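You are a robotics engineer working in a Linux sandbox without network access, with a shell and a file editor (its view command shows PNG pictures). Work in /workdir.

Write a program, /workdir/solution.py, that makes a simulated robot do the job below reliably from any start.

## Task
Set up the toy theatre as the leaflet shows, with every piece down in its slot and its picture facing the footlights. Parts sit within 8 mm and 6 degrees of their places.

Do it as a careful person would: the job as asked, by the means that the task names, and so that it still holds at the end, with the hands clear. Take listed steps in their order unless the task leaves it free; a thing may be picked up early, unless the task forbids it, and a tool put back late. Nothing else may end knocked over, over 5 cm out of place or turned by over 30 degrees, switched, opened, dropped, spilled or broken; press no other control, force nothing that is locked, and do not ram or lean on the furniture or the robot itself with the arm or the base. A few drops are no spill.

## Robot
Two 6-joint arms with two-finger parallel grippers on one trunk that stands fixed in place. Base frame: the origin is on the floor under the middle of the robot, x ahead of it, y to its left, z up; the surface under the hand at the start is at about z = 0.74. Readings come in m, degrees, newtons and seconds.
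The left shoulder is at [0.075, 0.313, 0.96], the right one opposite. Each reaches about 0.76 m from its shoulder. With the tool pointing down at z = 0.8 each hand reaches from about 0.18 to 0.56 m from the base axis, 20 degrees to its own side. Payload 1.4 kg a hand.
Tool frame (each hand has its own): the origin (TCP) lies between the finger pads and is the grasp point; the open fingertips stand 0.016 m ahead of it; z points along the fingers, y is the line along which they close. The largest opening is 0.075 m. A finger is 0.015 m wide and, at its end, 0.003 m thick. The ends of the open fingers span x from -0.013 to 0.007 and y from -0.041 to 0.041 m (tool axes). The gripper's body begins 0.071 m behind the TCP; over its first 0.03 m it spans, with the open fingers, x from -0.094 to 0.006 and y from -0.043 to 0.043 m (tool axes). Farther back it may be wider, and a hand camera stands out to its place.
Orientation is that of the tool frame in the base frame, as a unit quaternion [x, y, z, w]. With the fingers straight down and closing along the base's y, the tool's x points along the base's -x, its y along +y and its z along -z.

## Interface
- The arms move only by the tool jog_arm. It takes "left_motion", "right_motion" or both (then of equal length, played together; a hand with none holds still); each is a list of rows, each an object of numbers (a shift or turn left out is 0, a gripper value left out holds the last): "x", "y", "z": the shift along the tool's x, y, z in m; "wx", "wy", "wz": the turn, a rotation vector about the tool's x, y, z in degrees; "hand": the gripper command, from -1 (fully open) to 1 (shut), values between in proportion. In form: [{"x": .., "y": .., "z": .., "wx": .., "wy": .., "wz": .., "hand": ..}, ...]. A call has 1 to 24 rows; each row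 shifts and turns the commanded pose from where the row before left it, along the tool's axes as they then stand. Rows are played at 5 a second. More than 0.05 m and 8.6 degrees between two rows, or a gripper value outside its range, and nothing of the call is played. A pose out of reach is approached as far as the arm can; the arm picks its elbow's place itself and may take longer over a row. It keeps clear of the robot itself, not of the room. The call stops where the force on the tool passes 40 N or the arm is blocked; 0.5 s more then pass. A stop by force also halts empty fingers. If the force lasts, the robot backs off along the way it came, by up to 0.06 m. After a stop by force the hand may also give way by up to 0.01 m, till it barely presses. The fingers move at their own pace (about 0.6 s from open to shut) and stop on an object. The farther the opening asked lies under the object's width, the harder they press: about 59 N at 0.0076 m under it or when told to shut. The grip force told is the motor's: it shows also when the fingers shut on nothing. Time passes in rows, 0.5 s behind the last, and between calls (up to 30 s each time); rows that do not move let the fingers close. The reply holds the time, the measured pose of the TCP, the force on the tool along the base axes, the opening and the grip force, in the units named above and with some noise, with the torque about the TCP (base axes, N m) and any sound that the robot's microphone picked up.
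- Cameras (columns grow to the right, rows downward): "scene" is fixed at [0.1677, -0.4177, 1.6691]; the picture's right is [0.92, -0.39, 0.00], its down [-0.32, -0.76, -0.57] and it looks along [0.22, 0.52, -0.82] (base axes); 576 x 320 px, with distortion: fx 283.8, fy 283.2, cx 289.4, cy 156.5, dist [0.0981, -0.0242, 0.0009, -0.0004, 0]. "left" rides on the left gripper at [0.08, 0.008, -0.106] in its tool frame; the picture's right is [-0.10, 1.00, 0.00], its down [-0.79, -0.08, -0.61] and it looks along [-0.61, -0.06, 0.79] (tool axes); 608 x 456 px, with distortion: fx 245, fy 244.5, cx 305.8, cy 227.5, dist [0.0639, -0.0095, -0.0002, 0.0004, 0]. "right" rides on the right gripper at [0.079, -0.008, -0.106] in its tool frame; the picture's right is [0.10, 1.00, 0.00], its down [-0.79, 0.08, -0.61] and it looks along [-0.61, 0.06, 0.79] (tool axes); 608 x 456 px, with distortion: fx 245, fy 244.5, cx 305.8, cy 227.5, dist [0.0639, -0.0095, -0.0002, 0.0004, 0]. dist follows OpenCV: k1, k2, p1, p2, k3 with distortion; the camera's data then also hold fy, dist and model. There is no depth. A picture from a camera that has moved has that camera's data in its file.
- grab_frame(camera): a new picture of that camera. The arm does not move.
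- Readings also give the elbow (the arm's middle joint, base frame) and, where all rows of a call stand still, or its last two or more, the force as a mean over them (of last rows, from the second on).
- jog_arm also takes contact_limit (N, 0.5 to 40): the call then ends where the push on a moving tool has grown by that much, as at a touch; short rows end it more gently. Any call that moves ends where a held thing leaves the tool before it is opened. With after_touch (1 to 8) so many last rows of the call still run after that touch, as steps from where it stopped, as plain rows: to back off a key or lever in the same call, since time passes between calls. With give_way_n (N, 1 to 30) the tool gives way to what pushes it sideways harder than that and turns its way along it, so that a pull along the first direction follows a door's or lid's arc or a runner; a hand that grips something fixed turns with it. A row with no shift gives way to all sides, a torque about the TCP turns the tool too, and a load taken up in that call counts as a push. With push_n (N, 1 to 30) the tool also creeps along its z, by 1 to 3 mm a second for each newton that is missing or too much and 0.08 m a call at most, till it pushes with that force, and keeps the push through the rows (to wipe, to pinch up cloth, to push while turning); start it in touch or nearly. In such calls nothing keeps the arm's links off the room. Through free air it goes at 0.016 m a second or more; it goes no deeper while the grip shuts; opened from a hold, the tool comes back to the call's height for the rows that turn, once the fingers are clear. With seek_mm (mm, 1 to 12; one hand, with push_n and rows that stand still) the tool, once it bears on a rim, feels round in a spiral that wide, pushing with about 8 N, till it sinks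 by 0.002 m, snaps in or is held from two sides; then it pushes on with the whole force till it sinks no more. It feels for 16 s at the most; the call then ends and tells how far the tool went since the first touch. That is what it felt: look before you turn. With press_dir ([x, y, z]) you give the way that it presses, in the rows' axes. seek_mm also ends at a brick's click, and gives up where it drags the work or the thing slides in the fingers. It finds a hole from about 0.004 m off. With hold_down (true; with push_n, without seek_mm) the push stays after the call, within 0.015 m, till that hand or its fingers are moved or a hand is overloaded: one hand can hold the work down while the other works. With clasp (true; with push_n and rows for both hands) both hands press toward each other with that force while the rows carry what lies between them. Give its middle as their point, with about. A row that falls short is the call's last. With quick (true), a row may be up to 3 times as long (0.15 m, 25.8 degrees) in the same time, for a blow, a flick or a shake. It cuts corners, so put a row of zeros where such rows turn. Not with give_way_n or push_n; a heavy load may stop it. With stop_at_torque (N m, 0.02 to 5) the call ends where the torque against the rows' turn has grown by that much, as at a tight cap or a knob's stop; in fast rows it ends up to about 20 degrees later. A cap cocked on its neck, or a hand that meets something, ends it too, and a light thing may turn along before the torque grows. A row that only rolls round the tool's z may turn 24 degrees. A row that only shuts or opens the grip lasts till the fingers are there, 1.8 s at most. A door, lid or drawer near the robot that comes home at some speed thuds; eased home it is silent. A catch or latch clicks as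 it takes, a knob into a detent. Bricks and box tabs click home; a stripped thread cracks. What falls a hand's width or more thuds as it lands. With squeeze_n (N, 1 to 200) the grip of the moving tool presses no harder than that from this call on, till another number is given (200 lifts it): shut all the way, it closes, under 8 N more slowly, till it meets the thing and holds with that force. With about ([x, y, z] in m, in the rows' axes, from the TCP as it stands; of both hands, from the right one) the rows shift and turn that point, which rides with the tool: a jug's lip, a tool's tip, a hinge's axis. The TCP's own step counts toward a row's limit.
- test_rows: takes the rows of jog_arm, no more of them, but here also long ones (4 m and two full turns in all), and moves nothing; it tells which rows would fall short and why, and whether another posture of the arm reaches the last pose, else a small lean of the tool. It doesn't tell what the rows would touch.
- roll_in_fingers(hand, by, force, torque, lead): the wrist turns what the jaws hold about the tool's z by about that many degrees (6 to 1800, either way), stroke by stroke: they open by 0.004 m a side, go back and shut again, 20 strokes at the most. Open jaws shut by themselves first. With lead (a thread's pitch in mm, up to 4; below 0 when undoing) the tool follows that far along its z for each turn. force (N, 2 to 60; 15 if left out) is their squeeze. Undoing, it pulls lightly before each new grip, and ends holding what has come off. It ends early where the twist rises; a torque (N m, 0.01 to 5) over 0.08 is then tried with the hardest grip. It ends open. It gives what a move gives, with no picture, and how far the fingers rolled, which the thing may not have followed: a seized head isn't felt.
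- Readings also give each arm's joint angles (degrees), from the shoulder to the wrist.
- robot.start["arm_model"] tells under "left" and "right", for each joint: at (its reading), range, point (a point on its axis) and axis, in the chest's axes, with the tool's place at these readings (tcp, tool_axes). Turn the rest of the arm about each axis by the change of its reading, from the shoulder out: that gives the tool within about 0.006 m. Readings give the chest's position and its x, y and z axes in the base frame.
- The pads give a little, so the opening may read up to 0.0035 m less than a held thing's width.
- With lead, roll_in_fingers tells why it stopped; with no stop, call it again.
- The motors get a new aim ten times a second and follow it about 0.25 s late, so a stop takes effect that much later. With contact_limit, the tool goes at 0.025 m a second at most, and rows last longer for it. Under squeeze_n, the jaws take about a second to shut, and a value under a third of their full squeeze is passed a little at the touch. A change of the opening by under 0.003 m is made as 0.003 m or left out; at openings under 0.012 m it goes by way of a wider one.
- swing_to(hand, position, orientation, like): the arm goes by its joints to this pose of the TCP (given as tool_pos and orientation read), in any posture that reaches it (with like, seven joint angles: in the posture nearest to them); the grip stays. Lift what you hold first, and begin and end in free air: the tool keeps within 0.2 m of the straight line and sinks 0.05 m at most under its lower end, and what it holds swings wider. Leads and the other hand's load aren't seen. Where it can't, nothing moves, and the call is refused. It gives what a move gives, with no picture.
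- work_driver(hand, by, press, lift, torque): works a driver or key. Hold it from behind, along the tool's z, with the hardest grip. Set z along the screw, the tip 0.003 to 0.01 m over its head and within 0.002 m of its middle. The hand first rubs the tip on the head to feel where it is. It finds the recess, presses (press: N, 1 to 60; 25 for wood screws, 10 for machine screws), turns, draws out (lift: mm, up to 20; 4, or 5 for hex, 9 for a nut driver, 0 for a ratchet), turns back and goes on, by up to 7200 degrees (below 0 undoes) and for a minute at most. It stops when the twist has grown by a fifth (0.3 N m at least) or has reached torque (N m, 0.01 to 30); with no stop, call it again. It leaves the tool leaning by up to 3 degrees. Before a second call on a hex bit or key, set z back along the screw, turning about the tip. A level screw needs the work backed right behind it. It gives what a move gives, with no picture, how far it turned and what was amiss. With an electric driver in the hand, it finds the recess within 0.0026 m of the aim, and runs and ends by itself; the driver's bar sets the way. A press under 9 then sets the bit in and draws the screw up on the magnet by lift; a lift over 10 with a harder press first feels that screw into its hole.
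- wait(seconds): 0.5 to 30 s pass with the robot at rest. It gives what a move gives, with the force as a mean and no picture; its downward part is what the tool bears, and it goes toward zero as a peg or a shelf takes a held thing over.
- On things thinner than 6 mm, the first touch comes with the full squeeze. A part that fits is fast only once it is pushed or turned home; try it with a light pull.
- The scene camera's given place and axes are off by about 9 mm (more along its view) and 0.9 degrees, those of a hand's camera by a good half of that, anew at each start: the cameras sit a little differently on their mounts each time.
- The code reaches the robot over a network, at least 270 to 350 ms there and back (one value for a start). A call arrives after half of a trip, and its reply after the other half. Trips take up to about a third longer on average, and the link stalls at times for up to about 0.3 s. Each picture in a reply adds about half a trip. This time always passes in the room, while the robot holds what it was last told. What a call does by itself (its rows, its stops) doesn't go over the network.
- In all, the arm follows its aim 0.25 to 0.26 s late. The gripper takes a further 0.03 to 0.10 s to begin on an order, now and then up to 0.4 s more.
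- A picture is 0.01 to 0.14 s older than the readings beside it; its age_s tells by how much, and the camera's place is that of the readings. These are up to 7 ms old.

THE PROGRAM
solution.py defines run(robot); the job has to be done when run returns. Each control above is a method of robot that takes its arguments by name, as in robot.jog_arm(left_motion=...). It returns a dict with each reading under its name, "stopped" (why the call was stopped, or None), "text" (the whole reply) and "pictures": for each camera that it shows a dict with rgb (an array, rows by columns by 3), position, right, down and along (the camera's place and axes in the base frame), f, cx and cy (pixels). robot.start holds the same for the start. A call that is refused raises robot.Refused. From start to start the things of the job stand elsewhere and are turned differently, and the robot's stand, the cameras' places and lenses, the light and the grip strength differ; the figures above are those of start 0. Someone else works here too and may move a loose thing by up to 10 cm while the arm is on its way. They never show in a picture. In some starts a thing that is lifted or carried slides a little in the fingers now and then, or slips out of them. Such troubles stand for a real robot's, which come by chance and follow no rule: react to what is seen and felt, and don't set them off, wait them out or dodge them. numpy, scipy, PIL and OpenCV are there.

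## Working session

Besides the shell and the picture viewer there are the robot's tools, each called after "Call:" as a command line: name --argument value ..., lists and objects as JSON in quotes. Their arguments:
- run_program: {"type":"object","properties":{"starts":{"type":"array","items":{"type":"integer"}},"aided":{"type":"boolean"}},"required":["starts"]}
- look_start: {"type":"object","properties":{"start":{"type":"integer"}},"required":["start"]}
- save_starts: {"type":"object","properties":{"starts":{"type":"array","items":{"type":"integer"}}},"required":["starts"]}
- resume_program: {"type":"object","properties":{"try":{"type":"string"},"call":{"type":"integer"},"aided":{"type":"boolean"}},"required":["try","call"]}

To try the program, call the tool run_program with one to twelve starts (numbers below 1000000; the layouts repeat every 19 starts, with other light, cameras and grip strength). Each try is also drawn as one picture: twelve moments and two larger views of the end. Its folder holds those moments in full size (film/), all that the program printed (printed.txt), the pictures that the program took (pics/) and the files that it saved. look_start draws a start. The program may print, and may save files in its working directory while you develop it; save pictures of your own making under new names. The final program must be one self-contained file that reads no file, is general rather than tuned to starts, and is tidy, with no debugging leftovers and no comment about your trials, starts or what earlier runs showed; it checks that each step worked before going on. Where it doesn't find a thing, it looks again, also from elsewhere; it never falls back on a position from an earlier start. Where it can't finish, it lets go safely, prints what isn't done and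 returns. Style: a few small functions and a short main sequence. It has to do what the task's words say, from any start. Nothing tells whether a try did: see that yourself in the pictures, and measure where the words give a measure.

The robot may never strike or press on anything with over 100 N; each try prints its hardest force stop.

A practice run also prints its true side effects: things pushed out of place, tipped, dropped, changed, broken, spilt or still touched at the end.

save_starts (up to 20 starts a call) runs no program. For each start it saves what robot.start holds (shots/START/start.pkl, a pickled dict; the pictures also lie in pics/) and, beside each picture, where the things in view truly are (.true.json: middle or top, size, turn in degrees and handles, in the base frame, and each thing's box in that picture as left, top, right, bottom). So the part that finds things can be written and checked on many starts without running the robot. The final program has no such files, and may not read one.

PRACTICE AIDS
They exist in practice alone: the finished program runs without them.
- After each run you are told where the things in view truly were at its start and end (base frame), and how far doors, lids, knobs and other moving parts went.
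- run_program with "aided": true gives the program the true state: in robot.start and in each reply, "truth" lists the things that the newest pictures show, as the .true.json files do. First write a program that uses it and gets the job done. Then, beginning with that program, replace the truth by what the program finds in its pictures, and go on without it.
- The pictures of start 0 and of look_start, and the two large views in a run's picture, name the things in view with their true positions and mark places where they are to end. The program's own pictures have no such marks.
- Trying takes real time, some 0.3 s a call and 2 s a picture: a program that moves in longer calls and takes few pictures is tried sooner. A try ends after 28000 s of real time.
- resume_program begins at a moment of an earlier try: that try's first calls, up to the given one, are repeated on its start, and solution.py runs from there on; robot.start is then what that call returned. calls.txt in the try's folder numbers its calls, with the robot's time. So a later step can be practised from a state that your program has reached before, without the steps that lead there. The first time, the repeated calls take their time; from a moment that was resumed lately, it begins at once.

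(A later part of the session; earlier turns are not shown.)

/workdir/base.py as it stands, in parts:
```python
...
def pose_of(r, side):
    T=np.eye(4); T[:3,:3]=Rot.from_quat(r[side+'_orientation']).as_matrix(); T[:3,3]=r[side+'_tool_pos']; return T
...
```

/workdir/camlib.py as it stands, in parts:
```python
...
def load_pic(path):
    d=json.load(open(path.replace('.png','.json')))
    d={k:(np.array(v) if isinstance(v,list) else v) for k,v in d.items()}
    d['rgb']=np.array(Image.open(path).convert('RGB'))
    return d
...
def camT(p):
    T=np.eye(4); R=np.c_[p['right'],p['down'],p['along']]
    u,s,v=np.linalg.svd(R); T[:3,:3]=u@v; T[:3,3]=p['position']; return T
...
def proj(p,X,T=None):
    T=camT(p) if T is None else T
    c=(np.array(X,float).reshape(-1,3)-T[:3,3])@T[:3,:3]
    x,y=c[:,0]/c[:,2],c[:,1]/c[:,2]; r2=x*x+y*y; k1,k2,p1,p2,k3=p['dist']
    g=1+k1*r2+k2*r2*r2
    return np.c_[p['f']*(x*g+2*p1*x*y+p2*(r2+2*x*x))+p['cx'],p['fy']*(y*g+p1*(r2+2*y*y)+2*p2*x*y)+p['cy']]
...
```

View /workdir/tmp/m.png

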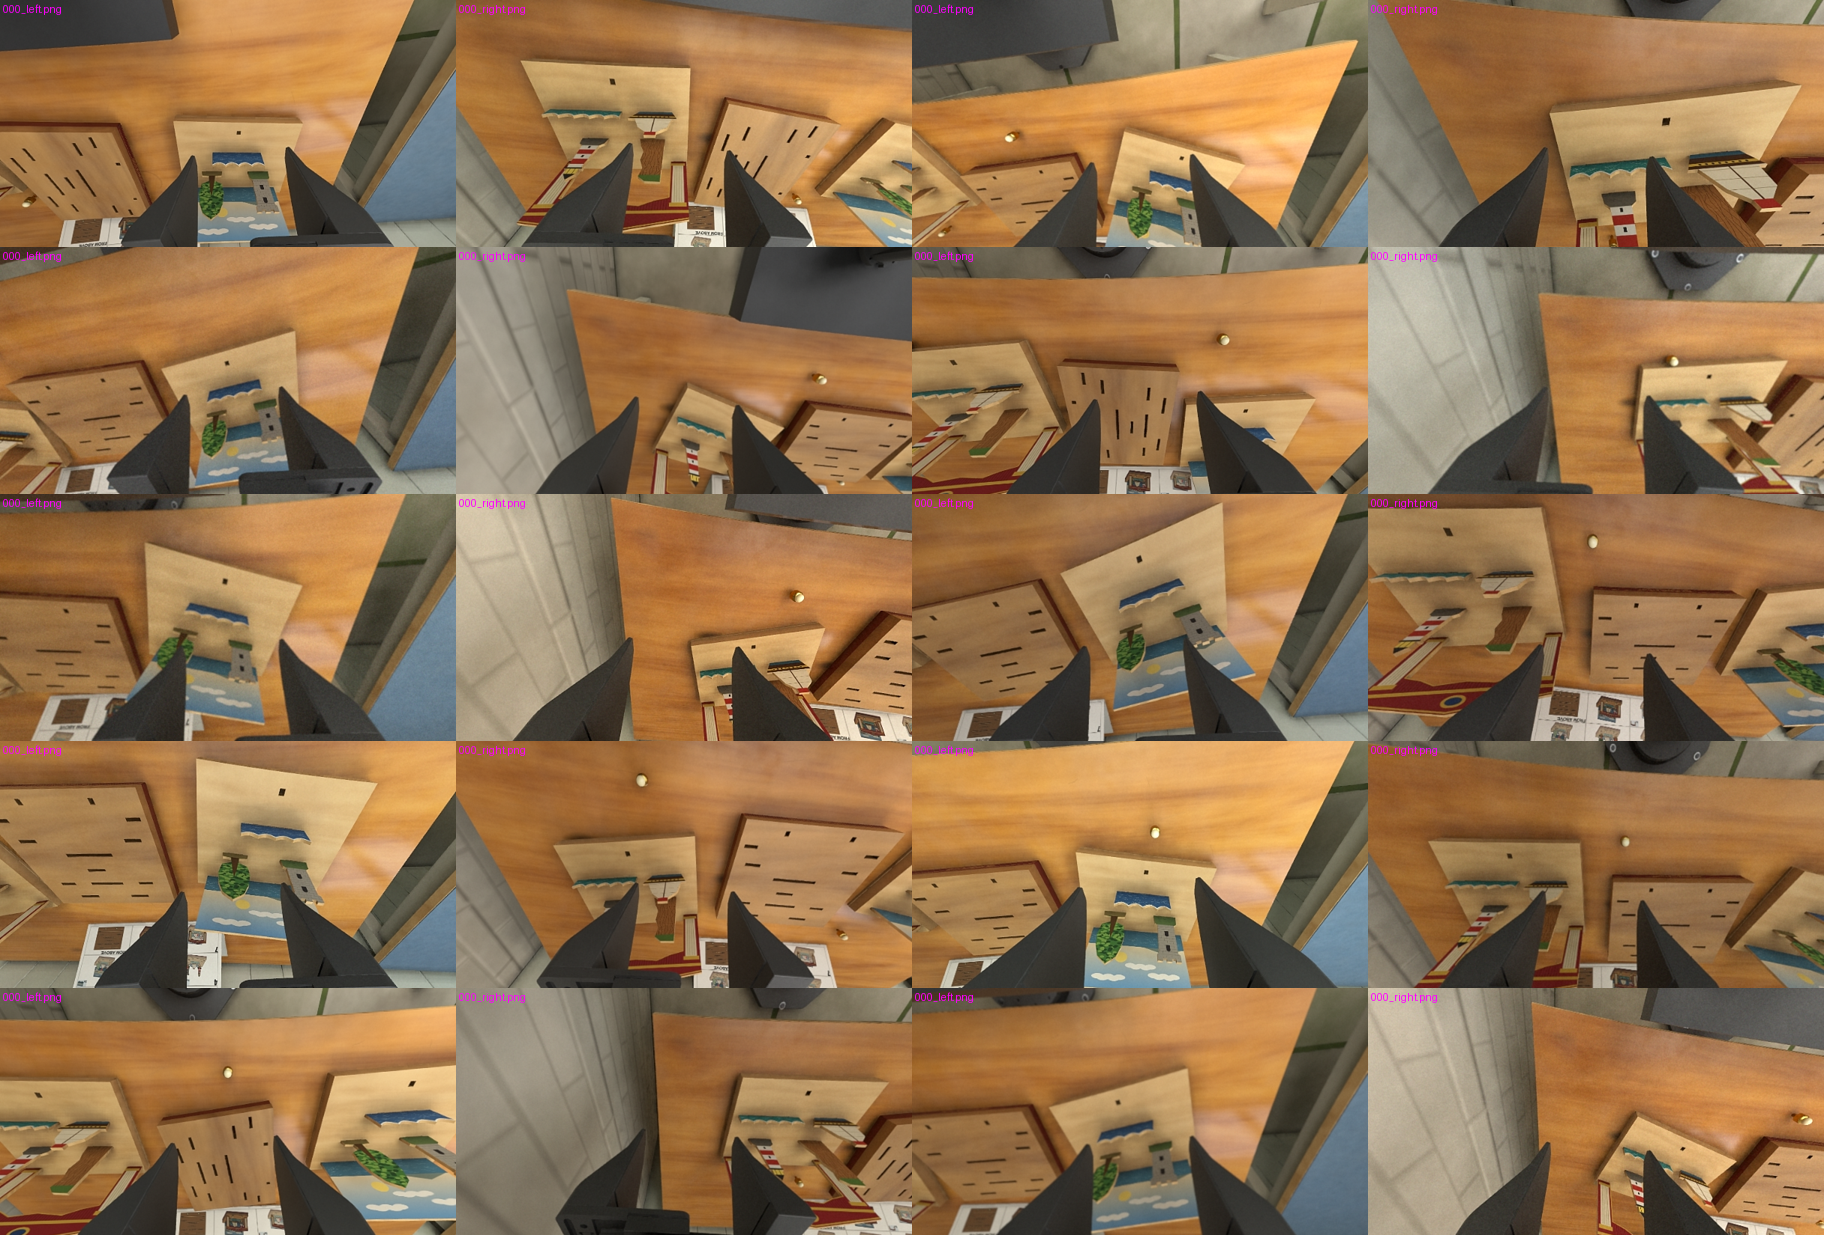

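View /workdir/tmp/m2.png

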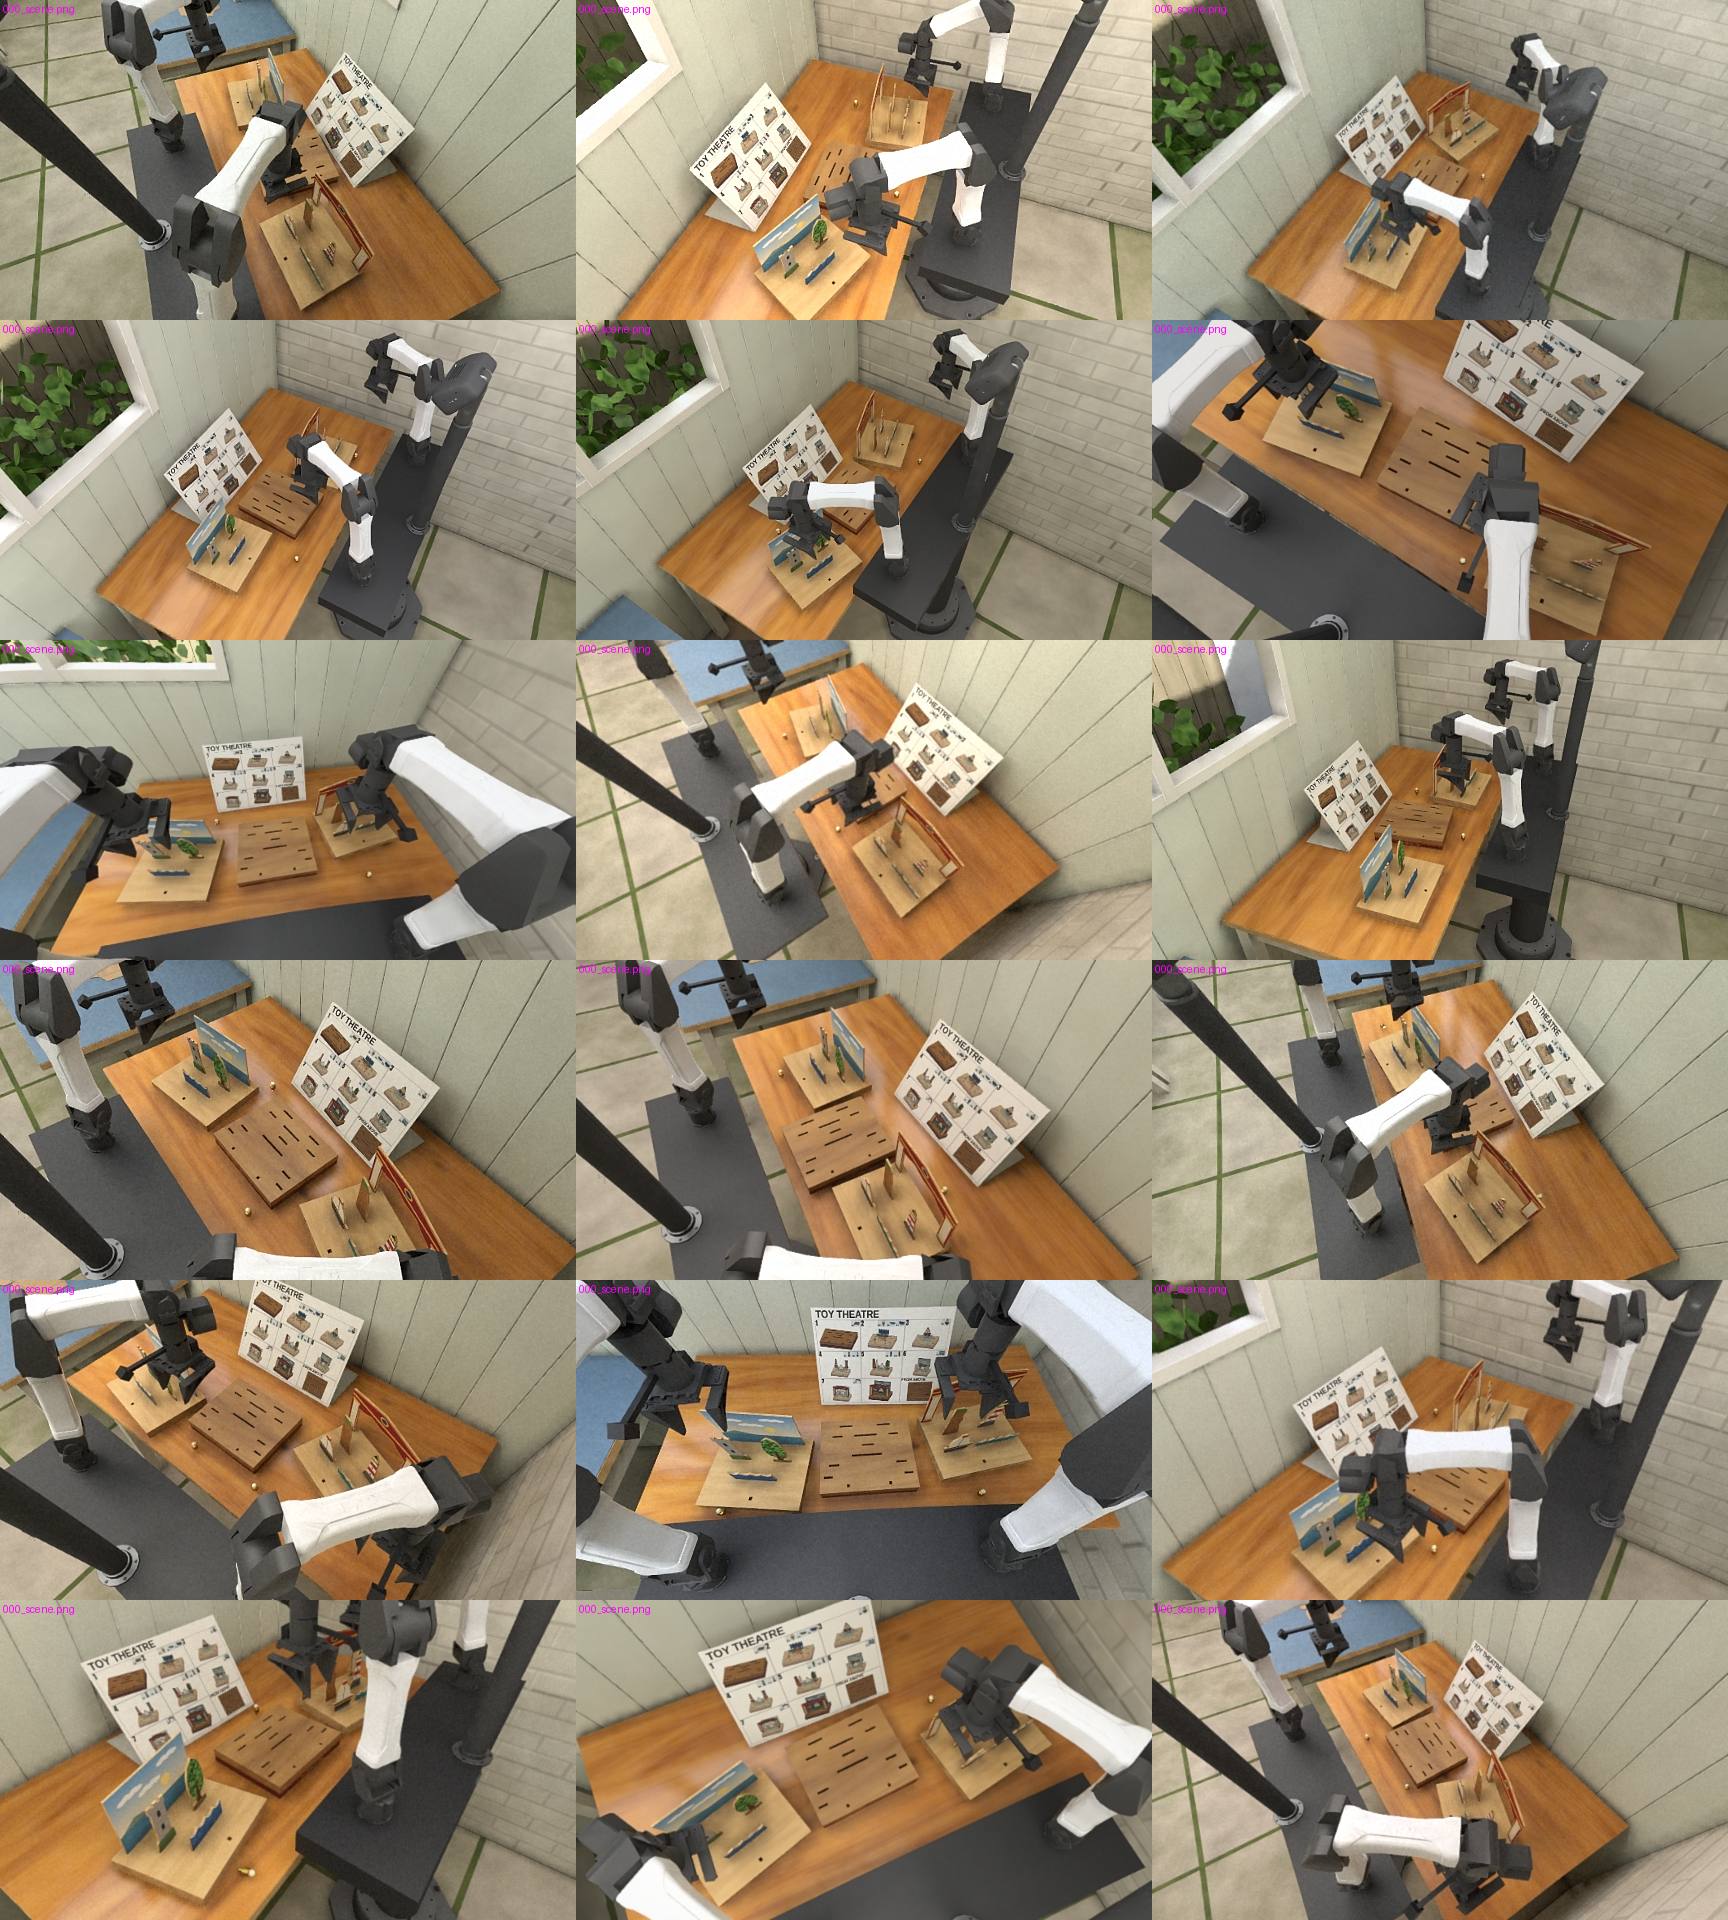

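```bash
cd /workdir && python3 -c "
import cv2,numpy as np
ims=[]
for f in ['047_left','051_left','055_left']:
    m=cv2.imread(f'runs/005_start13/pics/{f}.png')
    m=(255*(m/255.)**0.6).astype(np.uint8)
    if f=='047_left':
        c=cv2.resize(m[165:456,50:580],None,fx=3,fy=3,interpolation=cv2.INTER_CUBIC)
        for x in range(50,580,25): cv2.line(c,((x-50)*3+1,0),((x-50)*3+1,6),(0,0,255)); cv2.putText(c,str(x),((x-50)*3,18),0,0.4,(0,0,255))
        for y in range(175,456,25): cv2.line(c,(0,(y-165)*3+1),(6,(y-165)*3+1),(0,0,255)); cv2.putText(c,str(y),(8,(y-165)*3+5),0,0.4,(0,0,255))
        top=c
    else: ims.append(cv2.resize(m[165:456,50:580],(795,436),interpolation=cv2.INTER_CUBIC))
cv2.imwrite('tmp/m.png',np.vstack([top,np.hstack(ims)]))
"
```

```text
(no output)
```

View /workdir/tmp/m.png

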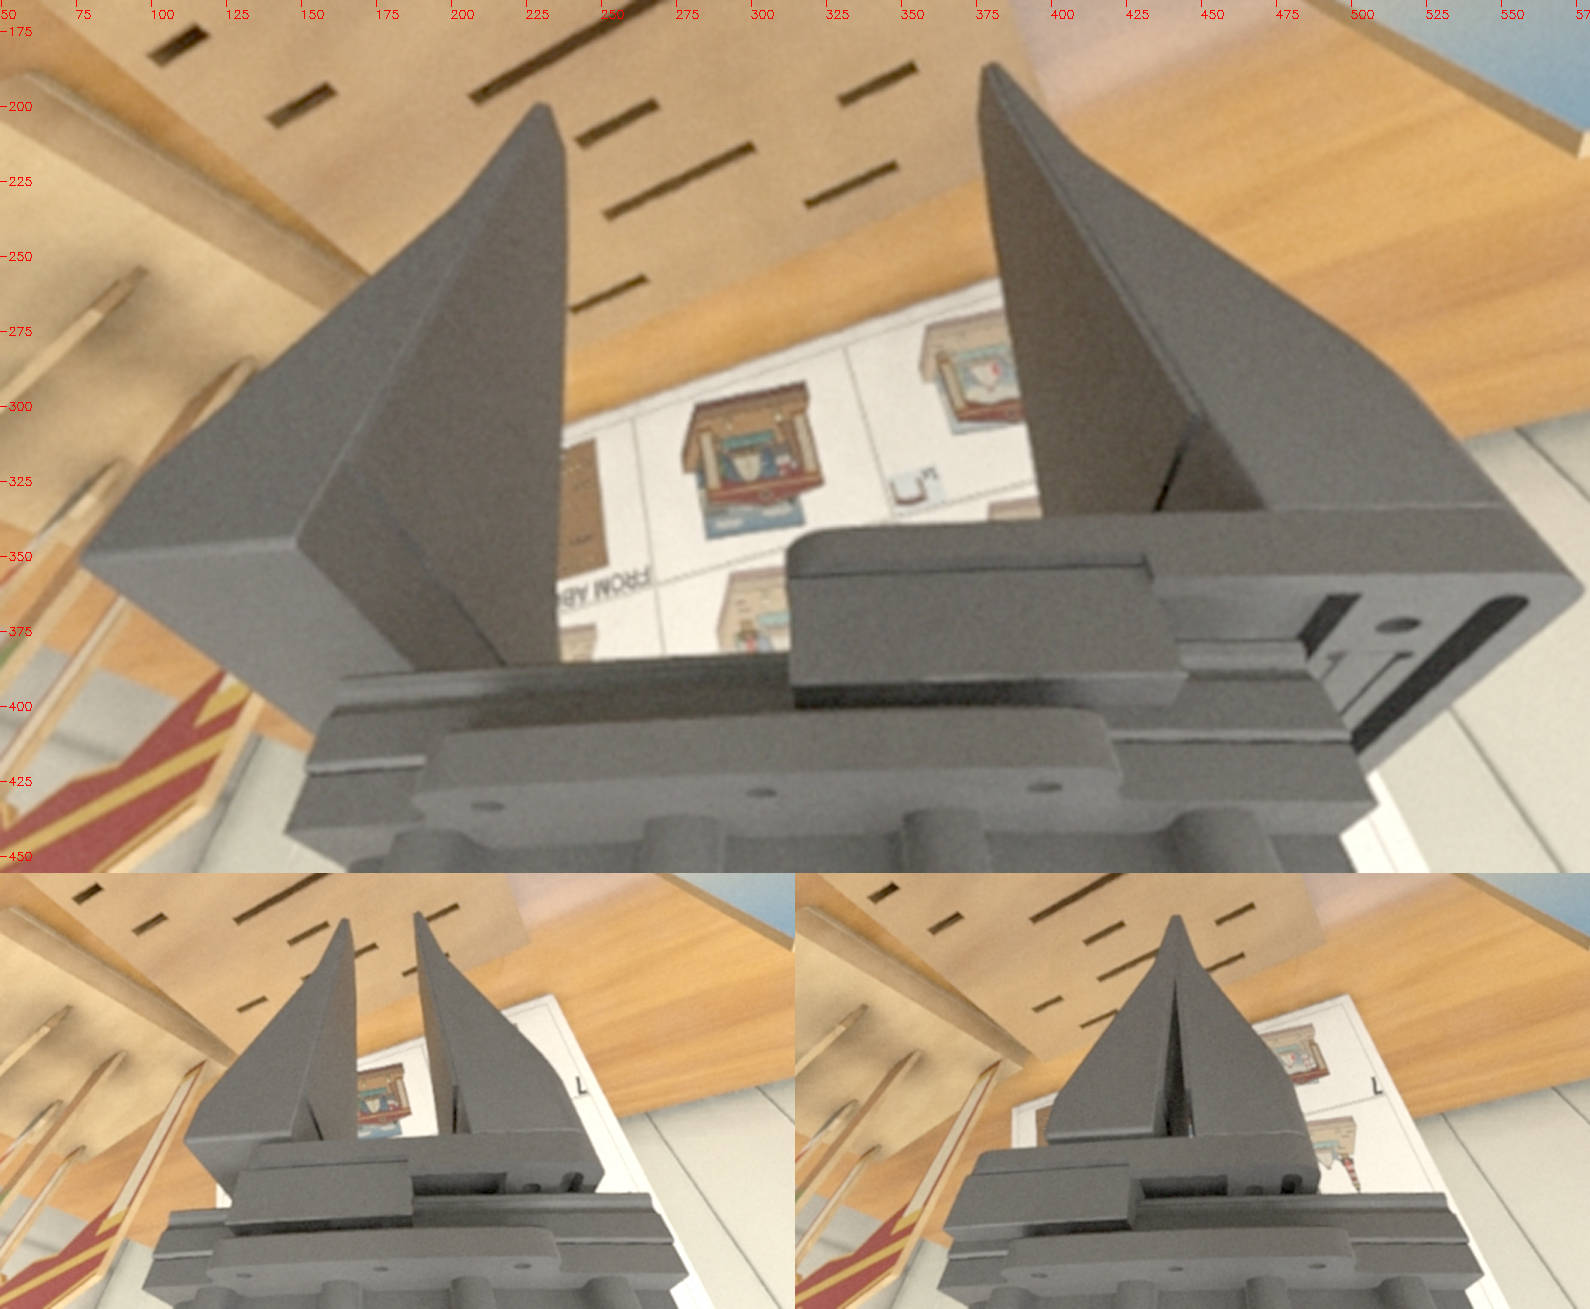

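```bash
cd /workdir && cat > fingers_fit.py <<'EOF'
import numpy as np, cv2, pickle
from camlib import *
from base import pose_of
from scipy.optimize import least_squares
from scipy.spatial.transform import Rotation as Rot
from scipy.ndimage import map_coordinates
V=[]
for s in range(19):
    r=pickle.load(open(f'shots/{s}/start.pkl','rb'))
    for c in ('left','right'):
        p=r['pictures'][c]; V.append(dict(p=p,c=c,gap=r[c+'_finger_gap'],M=np.linalg.inv(pose_of(r,c))@camT(p),id=len(V)))
for c in ('left','right'):
    Ms=np.array([v['M'] for v in V if v['c']==c]); print(c,np.round(Ms.mean(0),5),Ms.std(0).max(), V[0]['p']['f'], np.std([v['p']['f'] for v in V]),np.std([v['p']['cx'] for v in V]))
MN={c:np.array([v['M'] for v in V if v['c']==c]).mean(0) for c in ('left','right')}
log=pickle.load(open('runs/005_start13/log.pkl','rb'))
for r in log[-8:]:
    print(type(r), r.get('left_finger_gap'), r.get('right_finger_gap'), list(r.get('pictures',{})))
p=load_pic('runs/005_start13/pics/047_left.png')
A=dict(tipL=(230,199),kneeL=(203,232),midL=(97,320),baseL=(77,352),tipR=(380,185),kneeR=(410,216),midR=(516,289),baseR=(552,333))
B=dict(tipL=(302,193),kneeL=(290,225),midL=(223,316),baseL=(216,340),tipR=(306,193),kneeR=(318,223),midR=(378,300),baseR=(390,338))
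M=MN['left']
for k in A:
    s=-1 if k[-1]=='L' else 1
    f=lambda x: np.r_[proj(p,x+[0,s*.0375,0],M)[0]-A[k],proj(p,x,M)[0]-B[k]]
    o=least_squares(f,[0,0,0.]); print(k,np.round(o.x*1000,1),np.round(o.fun,1))
EOF
python3 fingers_fit.py
```

```text
left [[-9.7150e-02 -7.8679e-01 -6.0953e-01  7.9630e-02]
 [ 9.9527e-01 -7.6720e-02 -5.9600e-02  7.5700e-03]
 [ 1.3000e-04 -6.1244e-01  7.9052e-01 -1.0587e-01]
 [ 0.0000e+00  0.0000e+00  0.0000e+00  1.0000e+00]] 0.0012873745211910827 245.0 0.0 1.1368683772161603e-13
right [[ 9.7680e-02 -7.8688e-01 -6.0933e-01  7.9300e-02]
 [ 9.9522e-01  7.7230e-02  5.9810e-02 -7.9600e-03]
 [-1.0000e-05 -6.1225e-01  7.9066e-01 -1.0545e-01]
 [ 0.0000e+00  0.0000e+00  0.0000e+00  1.0000e+00]] 0.0011400754181679687 245.0 0.0 1.1368683772161603e-13
<class 'dict'> 0.0751 0.0751 ['right']
<class 'dict'> 0.0751 0.0751 []
<class 'dict'> 0.0751 0.0751 ['right', 'left', 'scene']
<class 'dict'> 0.0221 0.0751 ['right', 'left', 'scene']
<class 'dict'> 0.0 0.0751 ['right', 'left', 'scene']
<class 'dict'> 0.0 0.0751 ['right', 'left', 'scene']
<class 'dict'> 0.0747 0.0751 ['right', 'left', 'scene']
<class 'dict'> 0.0747 0.0751 ['right', 'left', 'scene']
tipL [17.2 -0.5  4.2] [-0. -0.  0.  0.]
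kneeL [ 17.9  -5.2 -23.3] [-0.  -0.1  0.   0.1]
midL [ 17.  -23.3 -63.2] [ 0.2  2.8 -0.2 -2.8]
baseL [ 17.2 -22.7 -71.5] [-0.1 -0.6  0.   0.6]
tipR [16.8  1.5  5.3] [ 0.1  0.7 -0.1 -0.7]
kneeR [ 17.7   6.7 -23.1] [-0.  -0.1  0.   0.1]
midR [ 16.3  22.9 -60.4] [ 0.1  2.5 -0.1 -2.7]
baseR [ 15.9  23.2 -72.3] [ 0.   0.6 -0.  -0.7]
```

```bash
cd /workdir && cat >> fingers_fit.py <<'EOF'
print(p['position'],p['right'],p['along'])
print(np.round(np.array([v['M'][:3,3] for v in V[:12]])*1000,1))
# half wire (y>0 finger, y measured from the pad), mm
W=np.array([[-60,3,-50],[-20,0,-5],[-7,0,14],[3,0,16],[7,1.5,16],[7,6,-12],[7,23,-50],[7,23,-61]])/1000.
from scipy.optimize import minimize
import sys
def wire(W,gap,n=12):
    out=[];tan=[]
    for s in (-1,1):
        P=(W+[0,gap/2,0])*[1,s,1]
        for a,b in zip(P,P[1:]):
            k=max(2,int(np.linalg.norm(b-a)/0.003)); t=(np.arange(k)+.5)/k
            out.append(a+t[:,None]*(b-a)); tan.append(np.tile((b-a)*s,(k,1)))
    return np.vstack(out),np.vstack(tan)
# tips by thresholding
T=[]
for v in V:
    g=cv2.GaussianBlur(v['p']['rgb'].astype(np.float32),(0,0),.7); m=((g.max(2)<75)&(g.max(2)-g.min(2)<30)).astype(np.uint8)
    m=cv2.morphologyEx(m,cv2.MORPH_OPEN,np.ones((3,3),np.uint8))
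    n,lab=cv2.connectedComponents(m); 
    t=[]
    for x0,x1,sx in ((150,300,215),(320,470,420)):
        mm=(lab==lab[300,sx])[150:330,x0:x1]; ys,xs=np.nonzero(mm); i=ys<=ys.min()+1; t+=[xs[i].mean()+x0,ys.min()+150]
    T.append(t)
T=np.array(T)
for c in (0,1):
    print(np.round(T[c::2]).astype(int).tolist()); print('median',np.median(T[c::2],0))
    print(proj(p,[[.003,-.039,.016],[.003,.039,.016]],MN[('left','right')[c]]))
EOF
python3 fingers_fit.py | tail -32
```

```text
<class 'dict'> 0.0 0.0751 ['right', 'left', 'scene']
<class 'dict'> 0.0747 0.0751 ['right', 'left', 'scene']
<class 'dict'> 0.0747 0.0751 ['right', 'left', 'scene']
tipL [17.2 -0.5  4.2] [-0. -0.  0.  0.]
kneeL [ 17.9  -5.2 -23.3] [-0.  -0.1  0.   0.1]
midL [ 17.  -23.3 -63.2] [ 0.2  2.8 -0.2 -2.8]
baseL [ 17.2 -22.7 -71.5] [-0.1 -0.6  0.   0.6]
tipR [16.8  1.5  5.3] [ 0.1  0.7 -0.1 -0.7]
kneeR [ 17.7   6.7 -23.1] [-0.  -0.1  0.   0.1]
midR [ 16.3  22.9 -60.4] [ 0.1  2.5 -0.1 -2.7]
baseR [ 15.9  23.2 -72.3] [ 0.   0.6 -0.  -0.7]
[0.2603 0.0757 1.0395] [ 0.5148  0.8573 -0.0014] [ 0.5273 -0.3179 -0.788 ]
[[  79.5    7.7 -105.5]
 [  79.    -8.2 -105.3]
 [  80.1    7.5 -105.7]
 [  79.3   -8.1 -105.6]
 [  79.1    7.4 -105.8]
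 [  79.3   -7.9 -105.3]
 [  79.8    7.9 -105.5]
 [  79.9   -7.9 -105.7]
 [  79.8    7.5 -105.9]
 [  79.2   -8.3 -105.3]
 [  79.2    8.  -106.1]
 [  79.5   -7.6 -105.5]]
[[256, 209, 384, 198], [239, 219, 374, 208], [246, 199, 375, 188], [243, 205, 384, 194], [241, 202, 376, 196], [229, 205, 363, 188], [242, 203, 378, 190], [222, 197, 382, 184], [229, 208, 368, 198], [234, 211, 374, 200], [243, 211, 381, 200], [234, 209, 369, 196], [240, 204, 372, 193], [230, 201, 381, 188], [245, 211, 383, 200], [228, 196, 374, 183], [231, 197, 374, 187], [242, 211, 382, 199], [241, 208, 373, 196]]
median [240.22222222 205.         375.         196.        ]
[[240.16417904 209.34372671]
 [373.4392374  198.29641106]]
[[230, 193, 364, 203], [236, 198, 378, 210], [239, 202, 375, 212], [235, 187, 374, 200], [231, 193, 376, 206], [229, 202, 375, 214], [239, 190, 370, 203], [233, 201, 366, 214], [254, 150, 374, 200], [239, 208, 374, 219], [226, 150, 382, 199], [237, 192, 386, 204], [224, 150, 378, 209], [230, 193, 376, 207], [219, 150, 377, 210], [224, 150, 364, 196], [233, 198, 368, 208], [245, 188, 376, 200], [243, 150, 372, 220]]
median [233.22222222 192.         375.         207.        ]
[[238.65798606 198.28335166]
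 [372.37812142 209.41492414]]
```

```bash
cd /workdir && cat outl.py | head -40; ls tmp; python3 -c "
import pickle
V=pickle.load(open('tmp/V13.pkl','rb')); print(type(V),len(V)); v=V[0] if isinstance(V,list) else list(V.values())[0]; print(type(v), v.keys() if isinstance(v,dict) else len(v))"
```

```text
from ba_stage import *
from base import Kin,joints,pose_of
st=pickle.load(open('shots/13/start.pkl','rb'))
logs=pickle.load(open('runs/004_start13/log.pkl','rb'))+pickle.load(open('runs/005_start13/log.pkl','rb'))
F=frame(0.347,-0.036,0.788,-89)
D={'left':[],'right':[]}
for r in logs:
    for c,p in r['pictures'].items():
        if c=='scene': continue
        T0=np.linalg.inv(F)@camT(p); T=init(p,T0)
        if T is None or np.linalg.norm(T[:3,3])>0.5: continue
        for it in range(3):
            u,n,ok=measure(p,T,g0); P,N=samples(g0)
            s=least_squares(lambda v:((proj(p,P,T@dT(v))-u)*n).sum(1)[ok],np.zeros(6),loss='soft_l1',f_scale=.3); T=T@dT(s.x)
        if ok.sum()>150 and np.median(abs(s.fun))<0.4: D[c].append((joints(r,c),camT(p),F@T))
def corr(k,q,C,x):
    T,J,P=k.fk(q,True); tau=-J[2]  # sag per unit load at the tool
    A=k.fk(q+x[:6]+np.r_[0,x[6:9],0,0]*tau)@np.linalg.inv(T)@C
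    return A@dT(np.r_[x[9:12]/1000,np.radians(x[12:15])])
X={}
for c in D:
    k=Kin(st,c)
    def f(x):
        r=[x/np.r_[[2]*6,[5]*3,[4]*3,[.5]*3]]
        for q,C,T in D[c]:
            E=np.linalg.inv(T)@corr(k,q,C,x); r.append(np.r_[E[:3,3]*1000/1.5,np.degrees(Rot.from_matrix(E[:3,:3]).as_rotvec())/.25])
        return np.concatenate(r)
    s=least_squares(f,np.zeros(15),loss='soft_l1'); X[c]=s.x; print(c,len(D[c]),np.round(s.x,2)); print(np.round(s.fun[15:].reshape(-1,6)*[1.5,1.5,1.5,.25,.25,.25],1))
V=[]
for r in logs:
    for c,p in r['pictures'].items():
        if c!='scene': V.append((c,p,corr(Kin(st,c),joints(r,c),camT(p),X[c])))
pickle.dump(V,open('tmp/V13.pkl','wb'))
V13.pkl
a.png
b.png
m.png
m2.png
sc.png
v13.pkl
<class 'list'> 53
<class 'tuple'> 3
```

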